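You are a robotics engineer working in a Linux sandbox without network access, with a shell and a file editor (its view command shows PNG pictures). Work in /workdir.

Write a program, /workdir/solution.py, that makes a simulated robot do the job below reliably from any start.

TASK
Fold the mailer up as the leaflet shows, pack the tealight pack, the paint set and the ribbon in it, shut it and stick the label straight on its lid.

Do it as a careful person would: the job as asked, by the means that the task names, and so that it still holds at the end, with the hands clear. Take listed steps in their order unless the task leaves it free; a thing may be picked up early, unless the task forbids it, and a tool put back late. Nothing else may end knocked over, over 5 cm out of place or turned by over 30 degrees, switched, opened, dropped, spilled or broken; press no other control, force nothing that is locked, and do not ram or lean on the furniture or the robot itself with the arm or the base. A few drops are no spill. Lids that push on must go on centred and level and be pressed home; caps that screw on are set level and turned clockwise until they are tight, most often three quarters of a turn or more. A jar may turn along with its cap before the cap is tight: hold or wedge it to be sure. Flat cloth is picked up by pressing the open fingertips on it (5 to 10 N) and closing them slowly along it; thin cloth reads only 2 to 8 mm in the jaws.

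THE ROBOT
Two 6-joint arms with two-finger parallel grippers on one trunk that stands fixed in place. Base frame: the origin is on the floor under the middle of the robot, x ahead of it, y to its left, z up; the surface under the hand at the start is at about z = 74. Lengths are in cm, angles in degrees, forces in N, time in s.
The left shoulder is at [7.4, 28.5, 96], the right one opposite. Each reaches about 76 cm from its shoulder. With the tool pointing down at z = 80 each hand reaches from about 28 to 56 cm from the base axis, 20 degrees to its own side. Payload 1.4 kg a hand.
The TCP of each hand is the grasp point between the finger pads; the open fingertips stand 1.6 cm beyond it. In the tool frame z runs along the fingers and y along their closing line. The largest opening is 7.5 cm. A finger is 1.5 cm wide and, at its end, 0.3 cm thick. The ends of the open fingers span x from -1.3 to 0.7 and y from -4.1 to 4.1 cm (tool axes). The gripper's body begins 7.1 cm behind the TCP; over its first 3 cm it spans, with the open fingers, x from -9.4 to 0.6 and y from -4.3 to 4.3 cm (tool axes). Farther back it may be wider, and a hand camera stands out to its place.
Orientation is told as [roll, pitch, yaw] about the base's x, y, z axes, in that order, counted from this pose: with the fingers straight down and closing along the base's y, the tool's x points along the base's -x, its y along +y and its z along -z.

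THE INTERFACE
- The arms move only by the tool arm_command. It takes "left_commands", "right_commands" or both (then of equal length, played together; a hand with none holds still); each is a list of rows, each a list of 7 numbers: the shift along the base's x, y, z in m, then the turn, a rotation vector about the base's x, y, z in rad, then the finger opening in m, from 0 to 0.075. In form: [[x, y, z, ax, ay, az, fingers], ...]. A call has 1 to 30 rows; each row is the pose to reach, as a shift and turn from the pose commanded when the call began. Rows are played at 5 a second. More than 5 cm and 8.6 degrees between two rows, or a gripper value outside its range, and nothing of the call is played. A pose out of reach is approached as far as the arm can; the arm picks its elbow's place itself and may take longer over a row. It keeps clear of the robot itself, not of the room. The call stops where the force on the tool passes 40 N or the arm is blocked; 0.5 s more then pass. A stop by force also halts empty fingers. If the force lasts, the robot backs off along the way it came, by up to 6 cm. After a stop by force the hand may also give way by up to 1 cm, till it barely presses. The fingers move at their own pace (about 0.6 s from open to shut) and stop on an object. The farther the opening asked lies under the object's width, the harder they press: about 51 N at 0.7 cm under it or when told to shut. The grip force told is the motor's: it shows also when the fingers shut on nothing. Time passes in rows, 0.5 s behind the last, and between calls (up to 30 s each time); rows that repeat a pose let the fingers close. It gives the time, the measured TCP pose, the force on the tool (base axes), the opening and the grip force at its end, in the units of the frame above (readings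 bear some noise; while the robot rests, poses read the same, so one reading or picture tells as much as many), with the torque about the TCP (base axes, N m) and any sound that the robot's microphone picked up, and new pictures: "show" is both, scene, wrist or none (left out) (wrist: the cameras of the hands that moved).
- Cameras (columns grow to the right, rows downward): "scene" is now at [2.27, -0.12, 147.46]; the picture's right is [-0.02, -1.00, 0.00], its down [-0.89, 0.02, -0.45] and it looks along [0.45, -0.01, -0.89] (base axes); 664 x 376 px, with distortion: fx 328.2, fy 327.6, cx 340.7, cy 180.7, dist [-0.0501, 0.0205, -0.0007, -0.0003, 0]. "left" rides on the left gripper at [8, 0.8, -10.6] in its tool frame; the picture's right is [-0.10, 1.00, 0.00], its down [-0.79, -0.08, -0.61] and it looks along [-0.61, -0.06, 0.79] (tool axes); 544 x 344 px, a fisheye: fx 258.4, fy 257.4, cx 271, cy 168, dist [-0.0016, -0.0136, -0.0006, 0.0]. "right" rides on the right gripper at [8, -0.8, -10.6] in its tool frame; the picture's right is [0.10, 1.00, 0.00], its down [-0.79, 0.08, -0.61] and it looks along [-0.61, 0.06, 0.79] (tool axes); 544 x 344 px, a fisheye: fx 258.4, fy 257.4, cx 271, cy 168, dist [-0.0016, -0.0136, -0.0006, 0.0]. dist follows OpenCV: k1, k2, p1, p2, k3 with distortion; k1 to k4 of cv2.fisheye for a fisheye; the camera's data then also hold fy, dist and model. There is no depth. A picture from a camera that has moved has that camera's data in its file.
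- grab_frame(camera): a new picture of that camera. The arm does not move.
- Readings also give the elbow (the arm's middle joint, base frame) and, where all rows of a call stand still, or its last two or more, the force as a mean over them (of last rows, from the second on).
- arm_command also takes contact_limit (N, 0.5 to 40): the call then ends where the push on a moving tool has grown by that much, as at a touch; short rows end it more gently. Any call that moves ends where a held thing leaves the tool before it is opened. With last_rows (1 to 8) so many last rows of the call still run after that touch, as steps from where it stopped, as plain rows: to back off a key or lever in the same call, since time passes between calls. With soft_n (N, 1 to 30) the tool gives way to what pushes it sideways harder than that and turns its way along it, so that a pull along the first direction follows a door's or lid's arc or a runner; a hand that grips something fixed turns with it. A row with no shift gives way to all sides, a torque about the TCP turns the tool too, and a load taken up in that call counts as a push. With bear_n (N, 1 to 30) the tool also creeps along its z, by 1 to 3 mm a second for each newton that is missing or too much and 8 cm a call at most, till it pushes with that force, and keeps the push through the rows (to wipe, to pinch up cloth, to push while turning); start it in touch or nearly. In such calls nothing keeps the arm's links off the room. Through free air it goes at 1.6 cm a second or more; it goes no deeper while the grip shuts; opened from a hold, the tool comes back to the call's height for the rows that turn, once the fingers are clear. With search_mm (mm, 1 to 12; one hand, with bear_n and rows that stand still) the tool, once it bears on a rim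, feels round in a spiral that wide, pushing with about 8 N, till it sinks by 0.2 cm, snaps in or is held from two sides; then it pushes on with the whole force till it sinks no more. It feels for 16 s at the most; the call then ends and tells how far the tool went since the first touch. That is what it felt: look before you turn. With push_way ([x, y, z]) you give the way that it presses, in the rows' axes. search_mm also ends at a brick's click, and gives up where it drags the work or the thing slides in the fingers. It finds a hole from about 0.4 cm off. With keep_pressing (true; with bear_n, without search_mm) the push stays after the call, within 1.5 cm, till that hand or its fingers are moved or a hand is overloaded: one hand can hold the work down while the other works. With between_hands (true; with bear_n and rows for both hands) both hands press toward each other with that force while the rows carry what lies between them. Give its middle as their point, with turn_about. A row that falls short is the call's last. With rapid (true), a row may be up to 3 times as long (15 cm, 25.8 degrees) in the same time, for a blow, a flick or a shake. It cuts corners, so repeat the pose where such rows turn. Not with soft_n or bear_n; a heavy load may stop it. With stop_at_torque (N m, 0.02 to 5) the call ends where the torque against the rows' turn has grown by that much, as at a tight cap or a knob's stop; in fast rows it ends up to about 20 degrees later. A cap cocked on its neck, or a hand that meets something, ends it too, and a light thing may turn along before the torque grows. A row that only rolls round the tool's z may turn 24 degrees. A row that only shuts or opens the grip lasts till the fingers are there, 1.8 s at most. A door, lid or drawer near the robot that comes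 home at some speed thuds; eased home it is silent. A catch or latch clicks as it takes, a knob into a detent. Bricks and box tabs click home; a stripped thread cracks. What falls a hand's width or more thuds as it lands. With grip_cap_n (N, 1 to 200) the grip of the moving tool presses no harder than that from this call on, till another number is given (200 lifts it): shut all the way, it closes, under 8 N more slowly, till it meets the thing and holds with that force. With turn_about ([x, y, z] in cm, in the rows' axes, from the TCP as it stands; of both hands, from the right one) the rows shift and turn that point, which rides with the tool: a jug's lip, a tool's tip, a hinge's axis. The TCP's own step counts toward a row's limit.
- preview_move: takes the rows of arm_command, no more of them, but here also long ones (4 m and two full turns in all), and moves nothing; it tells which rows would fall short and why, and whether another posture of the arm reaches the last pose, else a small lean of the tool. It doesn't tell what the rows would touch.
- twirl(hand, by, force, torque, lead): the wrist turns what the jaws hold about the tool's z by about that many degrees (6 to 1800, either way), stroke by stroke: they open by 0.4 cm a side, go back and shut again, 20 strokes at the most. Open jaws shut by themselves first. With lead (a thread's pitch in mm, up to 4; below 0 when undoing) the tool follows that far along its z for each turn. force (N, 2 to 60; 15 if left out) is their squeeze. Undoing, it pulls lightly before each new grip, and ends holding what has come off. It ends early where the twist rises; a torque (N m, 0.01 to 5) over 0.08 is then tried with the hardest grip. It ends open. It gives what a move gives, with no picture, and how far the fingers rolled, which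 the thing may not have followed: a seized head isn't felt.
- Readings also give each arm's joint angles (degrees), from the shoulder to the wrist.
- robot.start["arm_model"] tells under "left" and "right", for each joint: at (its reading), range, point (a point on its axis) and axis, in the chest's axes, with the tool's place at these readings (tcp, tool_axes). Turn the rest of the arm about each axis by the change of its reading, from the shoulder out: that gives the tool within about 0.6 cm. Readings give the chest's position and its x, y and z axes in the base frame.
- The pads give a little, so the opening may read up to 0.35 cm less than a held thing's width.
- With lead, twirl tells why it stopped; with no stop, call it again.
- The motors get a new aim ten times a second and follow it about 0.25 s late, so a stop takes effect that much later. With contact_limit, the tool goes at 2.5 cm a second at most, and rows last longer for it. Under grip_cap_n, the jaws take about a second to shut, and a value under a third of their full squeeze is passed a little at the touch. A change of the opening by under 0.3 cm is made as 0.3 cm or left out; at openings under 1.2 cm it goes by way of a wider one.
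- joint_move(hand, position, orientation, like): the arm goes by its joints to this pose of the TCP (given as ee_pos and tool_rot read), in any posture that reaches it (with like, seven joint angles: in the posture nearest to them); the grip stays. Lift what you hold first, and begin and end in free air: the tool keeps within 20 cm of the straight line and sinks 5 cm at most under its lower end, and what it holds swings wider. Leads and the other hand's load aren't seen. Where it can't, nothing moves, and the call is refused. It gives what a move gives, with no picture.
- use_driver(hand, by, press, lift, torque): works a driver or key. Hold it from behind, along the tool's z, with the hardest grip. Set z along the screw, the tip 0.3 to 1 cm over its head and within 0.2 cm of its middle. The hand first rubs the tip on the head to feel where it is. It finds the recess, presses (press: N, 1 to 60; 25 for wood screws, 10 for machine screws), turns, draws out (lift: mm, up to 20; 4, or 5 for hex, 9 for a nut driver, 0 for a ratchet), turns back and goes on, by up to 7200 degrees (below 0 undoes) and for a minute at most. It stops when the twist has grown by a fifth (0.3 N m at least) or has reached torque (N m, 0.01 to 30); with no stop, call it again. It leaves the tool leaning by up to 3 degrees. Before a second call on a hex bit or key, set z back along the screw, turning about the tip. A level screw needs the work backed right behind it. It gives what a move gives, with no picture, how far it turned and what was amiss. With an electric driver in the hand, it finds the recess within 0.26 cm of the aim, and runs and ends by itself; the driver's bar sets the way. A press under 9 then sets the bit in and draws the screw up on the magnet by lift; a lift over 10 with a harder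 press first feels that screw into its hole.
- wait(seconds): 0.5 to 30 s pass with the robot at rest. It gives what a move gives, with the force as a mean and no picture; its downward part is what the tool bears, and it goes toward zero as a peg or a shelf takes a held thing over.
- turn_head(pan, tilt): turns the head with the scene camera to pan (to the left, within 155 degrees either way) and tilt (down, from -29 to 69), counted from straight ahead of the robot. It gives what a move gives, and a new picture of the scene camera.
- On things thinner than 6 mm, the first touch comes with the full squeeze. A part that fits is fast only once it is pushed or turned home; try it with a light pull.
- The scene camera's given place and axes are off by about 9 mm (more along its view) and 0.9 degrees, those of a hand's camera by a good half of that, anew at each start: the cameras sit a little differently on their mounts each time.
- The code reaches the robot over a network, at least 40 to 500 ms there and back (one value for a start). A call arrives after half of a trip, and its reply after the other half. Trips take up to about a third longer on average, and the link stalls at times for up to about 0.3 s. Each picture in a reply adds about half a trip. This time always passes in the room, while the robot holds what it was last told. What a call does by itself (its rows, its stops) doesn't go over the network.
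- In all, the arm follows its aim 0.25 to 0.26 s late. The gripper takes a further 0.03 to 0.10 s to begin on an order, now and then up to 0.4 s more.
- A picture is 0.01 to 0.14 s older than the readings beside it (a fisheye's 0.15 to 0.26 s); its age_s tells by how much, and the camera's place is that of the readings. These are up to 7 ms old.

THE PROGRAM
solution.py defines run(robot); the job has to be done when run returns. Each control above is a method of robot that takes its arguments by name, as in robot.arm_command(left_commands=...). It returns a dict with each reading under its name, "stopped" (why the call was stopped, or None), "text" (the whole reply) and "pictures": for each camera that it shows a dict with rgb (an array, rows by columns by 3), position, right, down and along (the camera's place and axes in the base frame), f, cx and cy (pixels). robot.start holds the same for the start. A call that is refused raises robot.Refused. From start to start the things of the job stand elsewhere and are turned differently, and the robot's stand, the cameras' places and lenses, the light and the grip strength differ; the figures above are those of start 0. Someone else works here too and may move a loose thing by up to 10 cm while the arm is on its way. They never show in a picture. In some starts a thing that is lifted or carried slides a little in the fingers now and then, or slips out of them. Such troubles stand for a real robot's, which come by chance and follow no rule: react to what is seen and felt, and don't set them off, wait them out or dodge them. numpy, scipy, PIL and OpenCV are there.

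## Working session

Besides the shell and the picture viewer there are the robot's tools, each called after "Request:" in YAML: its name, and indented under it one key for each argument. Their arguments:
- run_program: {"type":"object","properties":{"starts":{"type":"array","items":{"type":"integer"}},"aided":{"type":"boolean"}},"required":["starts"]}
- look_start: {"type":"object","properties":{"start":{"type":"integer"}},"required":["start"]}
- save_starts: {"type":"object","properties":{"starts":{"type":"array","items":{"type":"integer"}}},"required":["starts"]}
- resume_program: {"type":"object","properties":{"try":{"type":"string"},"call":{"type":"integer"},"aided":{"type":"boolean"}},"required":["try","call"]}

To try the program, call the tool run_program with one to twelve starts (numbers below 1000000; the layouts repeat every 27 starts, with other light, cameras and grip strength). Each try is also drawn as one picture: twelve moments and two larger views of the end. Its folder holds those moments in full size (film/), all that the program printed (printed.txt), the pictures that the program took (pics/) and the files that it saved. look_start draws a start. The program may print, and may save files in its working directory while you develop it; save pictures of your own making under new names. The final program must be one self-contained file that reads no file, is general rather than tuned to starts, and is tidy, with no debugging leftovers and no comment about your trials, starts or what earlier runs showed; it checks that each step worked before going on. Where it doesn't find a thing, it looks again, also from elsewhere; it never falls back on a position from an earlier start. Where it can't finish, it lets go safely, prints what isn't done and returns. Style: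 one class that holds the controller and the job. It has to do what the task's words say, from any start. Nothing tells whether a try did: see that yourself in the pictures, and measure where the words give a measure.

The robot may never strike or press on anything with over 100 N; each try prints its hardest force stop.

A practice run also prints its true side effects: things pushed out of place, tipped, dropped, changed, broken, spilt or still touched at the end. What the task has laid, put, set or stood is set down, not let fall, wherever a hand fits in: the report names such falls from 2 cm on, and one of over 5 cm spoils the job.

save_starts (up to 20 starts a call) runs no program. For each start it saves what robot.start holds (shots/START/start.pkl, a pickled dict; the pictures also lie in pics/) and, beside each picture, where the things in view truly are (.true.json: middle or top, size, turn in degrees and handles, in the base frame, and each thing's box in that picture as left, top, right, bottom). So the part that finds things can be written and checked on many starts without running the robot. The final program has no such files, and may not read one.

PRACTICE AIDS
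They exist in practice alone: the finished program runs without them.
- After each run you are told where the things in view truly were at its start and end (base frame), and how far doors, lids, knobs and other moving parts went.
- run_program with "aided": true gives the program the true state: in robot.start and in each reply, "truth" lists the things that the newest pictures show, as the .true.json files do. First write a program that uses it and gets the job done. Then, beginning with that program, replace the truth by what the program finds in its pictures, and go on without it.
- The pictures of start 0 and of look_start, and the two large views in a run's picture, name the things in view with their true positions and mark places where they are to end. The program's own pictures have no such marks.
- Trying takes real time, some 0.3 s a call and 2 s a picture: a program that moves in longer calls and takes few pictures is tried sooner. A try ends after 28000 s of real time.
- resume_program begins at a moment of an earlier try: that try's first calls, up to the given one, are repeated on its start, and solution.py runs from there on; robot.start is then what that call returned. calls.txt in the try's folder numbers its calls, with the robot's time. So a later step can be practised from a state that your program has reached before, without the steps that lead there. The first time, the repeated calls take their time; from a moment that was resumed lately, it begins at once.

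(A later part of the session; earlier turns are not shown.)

```bash
cd /workdir; ls; wc -l *.py *.sh; cat core.py
```

```text
cal1.py
cal2.py
cal3.py
cal4.py
core.py
dev.py
dry.py
exp.py
exp_close.py
exp_ear.py
exp_label.py
exp_left.py
exp_lid.py
exp_pack.py
exp_roll.py
exp_side.py
exp_tuck.py
fit0.py
geo.py
kin.py
lay.py
mk.sh
mont.py
o.sh
off.py
opt.py
out.sh
pics
runs
shots
snaps.py
solution.py
st
start0
t1.py
t2.py
tips.py
tools.py
view
    27 cal1.py
    44 cal2.py
    18 cal3.py
    13 cal4.py
   495 core.py
   211 dev.py
    22 dry.py
    31 exp.py
     9 exp_close.py
    23 exp_ear.py
    31 exp_label.py
    21 exp_left.py
    23 exp_lid.py
    12 exp_pack.py
    21 exp_roll.py
    17 exp_side.py
    30 exp_tuck.py
    65 fit0.py
    71 geo.py
    36 kin.py
    32 lay.py
    15 mont.py
     8 off.py
    48 opt.py
    13 snaps.py
   737 solution.py
    11 t1.py
    13 t2.py
    36 tips.py
    24 tools.py
     2 mk.sh
     2 o.sh
     2 out.sh
  2163 total
import re
from types import SimpleNamespace

import cv2
import numpy as np
from scipy.ndimage import map_coordinates
from scipy.optimize import least_squares
from scipy.spatial.transform import Rotation

HANDS = ("left", "right")
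SIDE = {"left": 1, "right": -1}
JOINTS = [0, 1, 3, 4, 5, 6]
DOWN = np.diag([-1.0, 1.0, -1.0])
TIP = np.array([0.0, 0.0, 1.6])
WRIST = np.array([4.4, 0.0, 16.63])
UPPER_ARM, FOREARM = 26.4, np.hypot(6, 24.5)
TIP_CORNERS = np.array([[0.67, 3.95, 1.6], [0.67, -3.95, 1.6]])
FRICTION = np.array([0.17, 0.68, 0.45, 0.3, 0.35, 0.33])
STIFFNESS = np.array([80.0, 80.0, 80.0, 10.0, 10.0, 10.0])
TABLE = 74.0
CARD = 0.29

HALF_OUTLINE = np.array([
    (-11.85, 1.0), (-11.85, 9.45), (-11.6, 9.5), (-11.6, 12.2), (-10.3, 14.6), (-5.65, 14.6), (-5.65, 16.1),
    (-5.3, 16.4), (-5.1, 22.9), (5.1, 22.9), (5.3, 16.4), (5.65, 16.1), (5.65, 14.6), (10.3, 14.6), (11.7, 12.2),
    (11.7, 9.45), (12.2, 8.7), (13.2, 10.8), (15, 12.7), (17.5, 13.8), (20.5, 13.8), (22.6, 8.62), (23, 8.2),
    (27, 8.2), (28.1, 7.6), (28.55, 6.4), (28.55, 0)])
OUTLINE = np.vstack([HALF_OUTLINE, (HALF_OUTLINE * [1, -1])[::-1]])



def box_corners(u0, u1, half):
    return [(u0, -half), (u1, -half), (u1, half), (u0, half)]


# name: parent, a point of the crease, the way from the crease to the free edge, corners in the flat blank
PANELS = {
    "base": (None, (0, 0), (0, 0), box_corners(-5.62, 5.62, 9.82)),
    "F": ("base", (-5.62, 0), (-1, 0), box_corners(-11.85, -5.62, 9.45)),
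    "B": ("base", (5.62, 0), (1, 0), box_corners(5.62, 11.93, 9.45)),
    "L": ("B", (11.93, 0), (1, 0), box_corners(11.93, 22.95, 8.62)),
    "T": ("L", (22.95, 0), (1, 0), [(22.95, -8.2), (27, -8.2), (28.1, -7.6), (28.55, -6.4), (28.55, 6.4), (28.1, 7.6),
                                    (27, 8.2), (22.95, 8.2)])}
for prefix, side in (("l", 1), ("r", -1)):
    for name, parent, corners in (
            ("fe", "F", [(-5.9, 9.45), (-5.9, 14.6), (-10.3, 14.6), (-11.6, 12.2), (-11.6, 9.45)]),
            ("be", "B", [(5.9, 9.45), (5.9, 14.6), (10.3, 14.6), (11.7, 12.2), (11.7, 9.45)]),
            ("w", "L", [(12.2, 8.62), (13.2, 10.8), (15, 12.7), (17.5, 13.8), (20.5, 13.8), (22.6, 8.62)]),
            ("o", "base", [(-5.65, 9.82), (-5.65, 16.14), (5.65, 16.14), (5.65, 9.82)]),
            ("t", prefix + "o", [(-5.5, 16.14), (-5.3, 16.83), (5.3, 16.83), (5.5, 16.14)]),
            ("i", prefix + "t", [(-5.3, 16.83), (-5.1, 22.9), (5.1, 22.9), (5.3, 16.83)])):
        PANELS[prefix + name] = (parent, (0, side * corners[0][1]), (0, side), np.array(corners) * [1, side])


class Failed(Exception):
    pass


def sin(angle):
    return np.sin(np.radians(angle))


def cos(angle):
    return np.cos(np.radians(angle))


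def acos(value):
    return np.degrees(np.arccos(np.clip(value, -1, 1)))


def atan(y, x):
    return np.degrees(np.arctan2(y, x))


def turn(vector):
    """Rotation matrix of a rotation vector in degrees."""
    return cv2.Rodrigues(np.radians(np.asarray(vector, float)))[0]


def turn_of(matrix):
    """Rotation vector in degrees of a rotation matrix."""
    return Rotation.from_matrix(matrix).as_rotvec(degrees=True)


def rpy(roll, pitch, yaw):
    return turn([0, 0, yaw]) @ turn([0, pitch, 0]) @ turn([roll, 0, 0]) @ DOWN


class Job:
    def __init__(self, robot):
        self.robot = robot
        self.reply = robot.start
        self.arms = {hand: self.make_arm(hand) for hand in HANDS}
        self.scene_error = np.zeros(6)
        self.box = None

    # ---------------------------------------------------------------- kinematics

    def make_arm(self, hand):
        side = SIDE[hand]
        arm = SimpleNamespace(
            hand=hand, limits=np.array(self.robot.start["arm_model"][hand]["range"])[JOINTS],
            points=np.array([[6, 0, 91.9], [8, 0, 96], [8, 0, 122.4], [2, 0, 146.9], [2, 0, 154.29], [2, 0, 154.29]])
            + [0, 30 * side, 0], axes=np.array([[0, 0, -side], *[[0, 1, 0]] * 3, [-side, 0, 0], [0, 1, 0]], float),
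            error=np.zeros(21), lag=np.array([-FRICTION, FRICTION]), way=np.zeros(6),
            grip=min(self.reply[hand + "_grip_width"], 7.5), push=np.zeros(6), bias=np.zeros(6))
        arm.sent = np.array(self.reply[hand + "_ee_pos"]), rpy(*self.reply[hand + "_tool_rot"])
        arm.q = self.solve(arm, *arm.sent)[0]
        return arm

    @staticmethod
    def fk(arm, q):
        """TCP, tool axes, joint points and joint axes as the motors read them."""
        rot, shift, points, axes = np.eye(3), np.zeros(3), [], []
        for point, axis, angle in zip(arm.points, arm.axes, q):
            points.append(rot @ point + shift)
            axes.append(rot @ axis)
            rot = rot @ turn(axis * angle)
            shift = points[-1] - rot @ point
        rot = rot @ turn([90 * SIDE[arm.hand], 0, 0])
        return points[-1] + rot @ WRIST, rot, np.array(points), np.array(axes)

    @staticmethod
    def solve(arm, tcp, rot):
        """Joint readings for a pose of the TCP, and the centimetres of reach that are left."""
        side, wrist = SIDE[arm.hand], tcp - rot @ WRIST - [6, 30 * SIDE[arm.hand], 96]
        swing = atan(wrist[1], wrist[0])
        rot = turn([0, 0, -swing]) @ rot
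        pitch, bend = atan(rot[0, 2], rot[2, 2]) % 360, acos(-side * rot[1, 2])
        out, up = np.hypot(*wrist[:2]) - 2 - 7.39 * sin(pitch), wrist[2] - 7.39 * cos(pitch)
        elbow = acos((out ** 2 + up ** 2 - UPPER_ARM ** 2 - FOREARM ** 2) / (2 * UPPER_ARM * FOREARM))
        shoulder = atan(out, up) - atan(FOREARM * sin(elbow), UPPER_ARM + FOREARM * cos(elbow))
        elbow += atan(6, 24.5)
        x = turn([side * bend, 0, 0]) @ turn([0, -pitch, 0]) @ rot[:, 0]
        return (np.array([-side * swing, shoulder, elbow, pitch - shoulder - elbow, bend, atan(-x[2], x[0])]),
                UPPER_ARM + FOREARM - np.hypot(out, up))

    def true_pose(self, arm, q, error=None):
        """Where the fingertips truly are at these joint readings."""
        error = arm.error if error is None else error
        tcp, rot = self.fk(arm, q + error[:6])[:2]
        mount = turn(error[9:12])
        rot = mount @ rot
        return arm.points[0] + mount @ (tcp - arm.points[0]) + error[6:9] + rot @ (TIP + error[18:21]), rot

    def ik(self, arm, tip, rot):
        """Joint readings that truly put the fingertips at this pose, and about how many cm it is within reach."""
        error = arm.error
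        mount = turn(error[9:12])
        tcp = arm.points[0] + mount.T @ (tip - rot @ (TIP + error[18:21]) - error[6:9] - arm.points[0])
        q, slack = self.solve(arm, tcp, mount.T @ rot)
        q -= error[:6]
        return q, min(slack, np.minimum(q - arm.limits[:, 0], arm.limits[:, 1] - q).min() / 4)

    def margin(self, hand, tip, rot):
        return self.ik(self.arms[hand], np.asarray(tip, float), rot)[1]

    def read_joints(self, hand, reply=None):
        reply = reply or self.reply
        return self.solve(self.arms[hand], np.array(reply[hand + "_ee_pos"]), rpy(*reply[hand + "_tool_rot"]))[0]

    def where(self, hand):
        return self.true_pose(self.arms[hand], self.read_joints(hand))

    def aim(self, hand):
        return self.true_pose(self.arms[hand], self.arms[hand].q)

    # ---------------------------------------------------------------- motion

    def command_for(self, arm):
        """The pose to command so that the soft joints come to arm.q and push with arm.push."""
        at, rot, points, axes = self.fk(arm, arm.q)
        torque = np.cross(axes, (at + rot @ TIP - points) / 100) @ arm.push[:3] + axes @ arm.push[3:] / 100
        lag = arm.lag[0] + (arm.lag[1] - arm.lag[0]) * (arm.way + 1) / 2
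        q = arm.q + lag + arm.bias + np.degrees(torque / STIFFNESS)
        return self.fk(arm, np.clip(q, arm.limits[:, 0] + 0.5, arm.limits[:, 1] - 0.5))[:2]

    def leg(self, arm, goal, step):
        """The rows that a waypoint needs, and the joint readings along the way to it."""
        tip, rot = self.true_pose(arm, arm.q)
        shift, spin = np.asarray(goal.get("tip", tip)) - tip, turn_of(goal.get("rot", rot) @ rot.T)
        pace, first = goal.get("step", step), arm.q

        def straight(part):
            q, margin = self.ik(arm, tip + part * shift, turn(part * spin) @ rot)
            if margin < 0:
                raise Failed(f"the {arm.hand} hand can't reach {np.round(tip + part * shift)} {margin:.1f} {q.round()}")
            return q

        last = straight(1)
        rows = max(goal.get("rows", 1), np.linalg.norm(shift) / pace, np.linalg.norm(spin) / min(6.0, 4 * pace))
        if goal.get("free"):
            return max(rows, abs(last - first).max() / 7), lambda part: first + part * (last - first)
        return rows, straight

    def move(self, step=2.5, rest=1, **paths):
        """Moves one or both hands through waypoints: dicts with tip, rot, grip and push, each optional."""
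        options = {key: paths.pop(key) for key in list(paths) if key not in HANDS}
        paths = {hand: path if isinstance(path, list) else [path] for hand, path in paths.items()}
        rows = {hand: [] for hand in paths}
        for index in range(max(map(len, paths.values()))):
            legs, count = {}, 1
            for hand, path in paths.items():
                arm, goal = self.arms[hand], path[index] if index < len(path) else {}
                needed, joints = self.leg(arm, goal, step)
                extra = np.r_[goal.get("push", arm.push), 0, 0, 0][:6] - arm.push
                legs[hand] = joints, arm.push, extra, arm.grip, goal.get("grip", arm.grip) - arm.grip
                count = max(count, needed, np.linalg.norm(extra[:3]) / 2.5)
            count = int(np.ceil(count - 0.01))
            for part in np.arange(1, count + 1) / count:
                for hand, (joints, push, extra, grip, wider) in legs.items():
                    arm, q = self.arms[hand], joints(part)
                    arm.way = np.clip(arm.way + (q - arm.q) / 0.1, -1, 1)
                    arm.q, arm.push, arm.grip = q, push + part * extra, grip + part * wider
                    rows[hand].append((*self.command_for(arm), arm.grip))
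        return self.play({hand: poses + poses[-1:] * rest for hand, poses in rows.items()}, **options)

    def play(self, rows, **options):
        while len(next(iter(rows.values()))):
            rows, commands = self.in_short_steps(rows), {}
            for hand, poses in rows.items():
                arm = self.arms[hand]
                origin, axes = arm.sent
                commands[hand + "_commands"] = [
                    [*((tcp - origin) / 100), *np.radians(turn_of(rot @ axes.T)), min(max(grip, 0), 7.5) / 100]
                    for tcp, rot, grip in poses[:30]]
                arm.sent = poses[:30][-1][:2]
            self.reply = self.robot.arm_command(**commands, **options)
            stop, done, options = self.reply["stopped"], 30, {k: v for k, v in options.items() if k != "grip_cap_n"}
            if stop:
                print("STOP", stop)
                for hand, arm in self.arms.items():
                    arm.sent = np.array(self.reply[hand + "_ee_pos"]), rpy(*self.reply[hand + "_tool_rot"])
                    rows.setdefault(hand, [(*self.command_for(arm), arm.grip)] * len(poses))
                if "left the tool" not in stop:
                    raise Failed(stop)
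                done = max(int(re.search(r"row (\d+)", stop).group(1)) - 1, 0)
            elif "short" in self.reply["text"]:
                raise Failed(f"{[l for l in self.reply['text'].splitlines() if 'short' in l]}")
            rows = {hand: poses[done:] for hand, poses in rows.items()}
        return self.reply

    def in_short_steps(self, rows):
        """Puts further rows between those that lie farther apart than a row can go."""
        last, short = {hand: self.arms[hand].sent for hand in rows}, {hand: [] for hand in rows}
        for poses in zip(*rows.values()):
            steps = [(tcp - last[hand][0], turn_of(rot @ last[hand][1].T)) for hand, (tcp, rot, _) in zip(rows, poses)]
            count = 1 + int(max(max(np.linalg.norm(shift) / 4.8, np.linalg.norm(spin) / 8.2) for shift, spin in steps))
            for hand, (shift, spin), pose in zip(rows, steps, poses):
                short[hand] += [(last[hand][0] + shift * part, turn(spin * part) @ last[hand][1], pose[2])
                                for part in np.arange(1, count + 1) / count]
                last[hand] = pose
        return {hand: poses for hand, poses in short.items()}

    def settle(self, *hands, tolerance=0.1, tries=3):
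        """In free air: learns how far each joint trails and takes out what is left of the miss."""
        for _ in range(tries):
            rows = {}
            for hand in hands:
                arm = self.arms[hand]
                if np.linalg.norm(self.where(hand)[0] - self.aim(hand)[0]) < tolerance:
                    continue
                for joint, miss in enumerate(arm.q - self.read_joints(hand)):
                    if abs(arm.way[joint]) == 1 and abs(miss) < 1.5:
                        arm.lag[int(arm.way[joint] > 0), joint] += miss
                    if abs(miss) > 0.06:
                        arm.way[joint] = np.sign(miss)
                rows[hand] = [(*self.command_for(arm), arm.grip)] * 2
            if not rows:
                break
            self.play(rows)

    # ---------------------------------------------------------------- cameras

    @staticmethod
    def project(camera, points):
        x, y, z = np.moveaxis((np.asarray(points, float) - camera.position) @ camera.axes, -1, 0)
        k = camera.dist
        if camera.fisheye:
            radius = np.hypot(x, y) + 1e-12
            angle = np.arctan2(radius, z)
            t = angle * angle
            scale = angle * (1 + t * (k[0] + t * (k[1] + t * (k[2] + t * k[3])))) / radius
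            a, b = x * scale, y * scale
        else:
            a, b = x / np.maximum(z, 1e-3), y / np.maximum(z, 1e-3)
            t = np.minimum(a * a + b * b, 2.5)
            scale = 1 + t * (k[0] + t * (k[1] + t * k[4]))
            a, b = (a * scale + 2 * k[2] * a * b + k[3] * (t + 2 * a * a),
                    b * scale + k[2] * (t + 2 * b * b) + 2 * k[3] * a * b)
        return np.stack([a, b], -1) * camera.focal + camera.centre

    @staticmethod
    def shifted(camera, error):
        return SimpleNamespace(**{**vars(camera), "position": camera.position + error[:3],
                                  "axes": turn(error[3:]) @ camera.axes})

    def hand_camera(self, arm, camera, error):
        tip, rot = self.true_pose(arm, camera.q, error)
        return tip + rot @ (camera.mount[0] + error[12:15]), rot @ turn(error[15:18]) @ camera.mount[1]

    def camera(self, name, reply):
        """The picture of that camera with the place where it truly was."""
        shot = reply["pictures"][name]
        axes = Rotation.from_matrix(np.array([shot["right"], shot["down"], shot["along"]]).T).as_matrix()
        camera = SimpleNamespace(
            name=name, rgb=shot["rgb"], position=np.array(shot["position"]), axes=axes, dist=shot["dist"],
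            fisheye=shot["model"] == "fisheye", focal=np.array([shot["f"], shot["fy"]]),
            centre=np.array([shot["cx"], shot["cy"]]))
        if name == "scene":
            return self.shifted(camera, self.scene_error)
        arm = self.arms[name]
        camera.q = self.read_joints(name, reply)
        tcp, rot = self.fk(arm, camera.q)[:2]
        camera.mount = rot.T @ (camera.position - tcp) - TIP, rot.T @ axes
        camera.position, camera.axes = self.hand_camera(arm, camera, arm.error)
        return camera

    def look(self, name):
        shot = self.robot.grab_frame(camera=name)
        return self.camera(name, {**self.reply, **shot})

    @staticmethod
    def sample(image, pixels):
        return map_coordinates(image.astype(np.float32), [pixels[..., 1], pixels[..., 0]], order=1)

    @staticmethod
    def card_colours(camera):
        """Masks of the pink card and the wood, and a picture that is bright on the card."""
        red, green, blue = np.moveaxis(cv2.GaussianBlur(camera.rgb.astype(np.float32), (0, 0), 0.7) + 4, -1, 0)
        tint, lit = np.log(red * blue / green ** 2), red + green + blue > 180
        return lit & (tint > 0.18) & (tint < 0.9), lit & (tint < 0.05) & (red > 1.2 * blue), red + blue - 2 * green

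    # ---------------------------------------------------------------- the flat blank and calibration

    def at(self, points, box=None):
        """Base-frame place of points in the mailer's frame (toward the lid, to the left, up from the table)."""
        x, y, yaw = self.box if box is None else box
        return np.asarray(points, float) @ turn([0, 0, yaw]).T + [x, y, TABLE]

    @staticmethod
    def folded(name, points, angles):
        """Mailer-frame place of points of a panel, given as in the flat blank with their height over its middle."""
        points = np.asarray(points, float)
        while name != "base":
            parent, (u, v), (du, dv), _ = PANELS[name]
            if angles.get(name):
                points = (points - [u, v, 0]) @ turn(np.array([dv, -du, 0]) * angles[name]).T + [u, v, 0]
            name = parent
        return points + [0, 0, CARD / 2]

    @staticmethod
    def outline_points():
        points, normals = [], []
        for a, b in zip(OUTLINE[:-1], OUTLINE[1:]):
            length = np.linalg.norm(b - a)
            count = int(length / 0.5) if length > 0.8 else 0
            for part in (np.arange(count) + 0.5) / max(count, 1):
                points.append([*(a + (b - a) * part), CARD])
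                normals.append([(a - b)[1] / length, (b - a)[0] / length, 0])
        return np.array(points), np.array(normals)

    def find_blank(self, camera):
        pink = self.card_colours(camera)[0]
        x, y = np.meshgrid(np.arange(-10, 110, 0.5), np.arange(-75, 75, 0.5), indexing="ij")
        plan = self.sample(pink, self.project(camera, np.stack([x, y, np.full_like(x, TABLE + CARD)], -1)))
        best = (0, None)
        for yaw in range(-180, 180, 3):
            shape = np.zeros((129, 129), np.float32)
            corners = OUTLINE @ turn([0, 0, yaw])[:2, :2].T * 2 + 64
            cv2.fillPoly(shape, [np.round(corners[:, ::-1]).astype(np.int32)], 1)
            _, score, _, (column, row) = cv2.minMaxLoc(cv2.matchTemplate(plan, shape, cv2.TM_CCOEFF_NORMED))
            if score > best[0]:
                best = score, np.array([x[row + 64, 0], y[0, column + 64], yaw])
        return best[1] if best[0] > 0.75 else None

    def camera_from_blank(self, camera, box, reach=4.0):
        """Where the camera is if the flat blank lies at box, with the weight of that estimate, or None."""
        points, normals = self.outline_points()
        pink, wood, bright = self.card_colours(camera)
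        score = pink.astype(np.float32) - wood
        edge, inner, outer = (self.at(points + gap * normals, box) for gap in (0, -0.7, 0.7))
        tangents = self.at(points + 0.05 * np.cross(normals, [0, 0, 1]), box)
        shifts = np.arange(-reach, reach + 0.1, 0.6)
        guesses = [np.array([x, y, 0, 0, 0, yaw]) for x in shifts for y in shifts for yaw in (-4, 0, 4)]

        def overlap(error):
            moved = self.shifted(camera, error)
            inside, outside = self.sample(score, self.project(moved, np.stack([inner[::2], outer[::2]])))
            return inside.sum() - outside.sum()

        error = max(guesses, key=overlap)
        for span in (12, 8, 5, 3, 3):
            moved = self.shifted(camera, error)
            pixels = self.project(moved, edge)
            across = (self.project(moved, tangents) - pixels)[:, ::-1] * [1, -1]
            across /= np.linalg.norm(across, axis=1)[:, None]
            across *= np.sign(((self.project(moved, outer) - pixels) * across).sum(1))[:, None]
            lines = pixels[:, None] + np.arange(-span - 3, span + 3.01, 0.25)[:, None] * across[:, None]
            profile = self.sample(bright, lines)
            drop = (profile[:, :-6] - profile[:, 6:])[:, 9:-9]
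            index, each = drop.argmax(1) + 12, np.arange(len(lines))
            good = ((self.sample(pink, lines[each, index - 10]) > 0.9) & (drop.max(1) > 10)
                    & (self.sample(wood, lines[each, index + 12]) > 0.5))
            if good.sum() < 80:
                return None
            seen = lines[each, index][good]

            def misses(error):
                return ((self.project(self.shifted(camera, error), edge[good]) - seen) * across[good]).sum(1)

            fit = least_squares(misses, error, loss="soft_l1", f_scale=0.5)
            error = fit.x
        if np.median(abs(fit.fun)) > 0.8:
            return None
        spread = 2.0 * np.linalg.inv(fit.jac.T @ fit.jac) + np.diag([0.06] * 3 + [0.15] * 3) ** 2
        return self.shifted(camera, error), np.linalg.cholesky(np.linalg.inv(spread)).T

    def find_fingertips(self, cameras):
        """Pixels of the open fingers' tips, which stand dark in every picture of a hand's camera."""
        image = cv2.GaussianBlur(np.median([c.rgb.max(2) for c in cameras], 0).astype(np.float32), (0, 0), 0.6)
        mounted = SimpleNamespace(**{**vars(cameras[0]), "position": cameras[0].mount[0] + TIP,
                                     "axes": cameras[0].mount[1]})
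        found = []
        for left, top in self.project(mounted, TIP_CORNERS).astype(int) - 28:
            window = image[top:top + 70, left:left + 56]
            labels = cv2.connectedComponents((window < np.percentile(window, 12) + 45).astype(np.uint8))[1]
            rows, columns = np.nonzero(labels == np.bincount(labels[-1])[1:].argmax() + 1)
            point = np.array([columns[rows <= rows.min() + 1].mean(), rows.min()])
            line = point + np.arange(-4, 4.01, 0.1)[:, None] * [0, 1]
            profile = self.sample(window, line)
            point = line[np.argmax(profile < (profile[:10].mean() + profile[-10:].mean()) / 2)]
            line = point + [0, 1.5] + np.arange(-5, 5.01, 0.25)[:, None] * [1, 0]
            profile = self.sample(window, line)
            weight = np.clip(min(profile[0], profile[-1]) - profile - 10, 1e-6, None)
            found.append([left + weight @ line[:, 0] / weight.sum(), top + point[1]])
        return mounted, np.array(found)

    def survey_poses(self, hand, count=8):
        """Well-reached poses, as unlike as may be, from which that hand's camera sees the blank."""
        arm, side, random = self.arms[hand], SIDE[hand], np.random.default_rng(0)
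        poses, joints = [], []
        while len(poses) < 60:
            roll, pitch, yaw, u, v, height = random.uniform([-30, -35, 0, -9, -10, 6], [30, 10, 100, 10, 14, 15])
            tip, rot = self.at([u, side * v, height]), rpy(roll, pitch, -side * yaw)
            sight = rot @ [-0.35, 0, 0.94]
            eye = tip + rot @ [8, 0, -12.2]
            target = eye + sight * (TABLE - eye[2]) / sight[2]
            wrist = tip + rot @ [-4.4, 0, -18]
            if (np.linalg.norm(target - self.at([3, 0, 0])) < 14 and min(eye[0], wrist[0]) > 23 and eye[2] > TABLE + 14
                    and self.margin(hand, tip, rot) > 2):
                poses.append((tip, rot))
                joints.append(self.ik(arm, tip, rot)[0] / [10, 15, 20, 20, 20, 30])
        chosen = [0]
        while len(chosen) < count:
            apart = np.linalg.norm(np.array(joints)[:, None] - np.array(joints)[chosen], axis=2).min(1)
            chosen.append(int(apart.argmax()))
        return [poses[index] for index in sorted(chosen, key=lambda index: joints[index][0])]

    def calibrate(self, scene, views):
        """Fits both arms, the cameras' mounts and the blank's place to pictures of the blank."""
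        guess = self.box
        fixes = {hand: [fix for fix in (self.camera_from_blank(c, guess) for c in views[hand]) if fix]
                 for hand in HANDS}
        scene_fix = self.camera_from_blank(scene, guess)
        if scene_fix is None or min(map(len, fixes.values())) < 4:
            return False
        tips = {hand: self.find_fingertips(views[hand]) for hand in HANDS}
        spread = np.r_[0.6, 0.8, 0.8, 2, 2, 2.5, [0.5] * 3, [0.7] * 3, [0.35] * 3, [0.4] * 3, [0.1] * 3]

        def placed(camera, change):
            spin, centre = turn([0, 0, change[2]]), np.r_[guess[:2], 0]
            return spin @ (camera.position - centre) + centre + [*change[:2], 0], spin @ camera.axes, spin

        def gap(position, axes, camera, change):
            seen, seen_axes, spin = placed(camera, change)
            return np.r_[spin.T @ (position - seen), spin.T @ np.degrees(cv2.Rodrigues(axes @ seen_axes.T)[0].ravel())]

        def misses(x):
            out = [gap(scene.position, scene.axes, scene_fix[0], x[42:]) / ([0.8] * 3 + [0.9] * 3)]
            for hand, error in zip(HANDS, (x[:21], x[21:42])):
                out += [weight @ gap(*self.hand_camera(self.arms[hand], seen, error), seen, x[42:])
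                        for seen, weight in fixes[hand]]
                mounted, pixels = tips[hand]
                out += [(self.project(self.shifted(mounted, error[12:18]), TIP_CORNERS) - pixels).ravel() / 0.5,
                        error / spread]
            return np.concatenate(out)

        fit = least_squares(misses, np.zeros(45), loss="soft_l1", f_scale=2.0, ftol=1e-4)
        self.arms["left"].error, self.arms["right"].error = fit.x[:21], fit.x[21:42]
        self.box = guess + fit.x[42:]
        position, axes, _ = placed(scene_fix[0], fit.x[42:])
        self.scene_error = np.r_[position - scene.position, turn_of(axes @ scene.axes.T)]
        self.dbg = fit, fixes, tips
        return True
```

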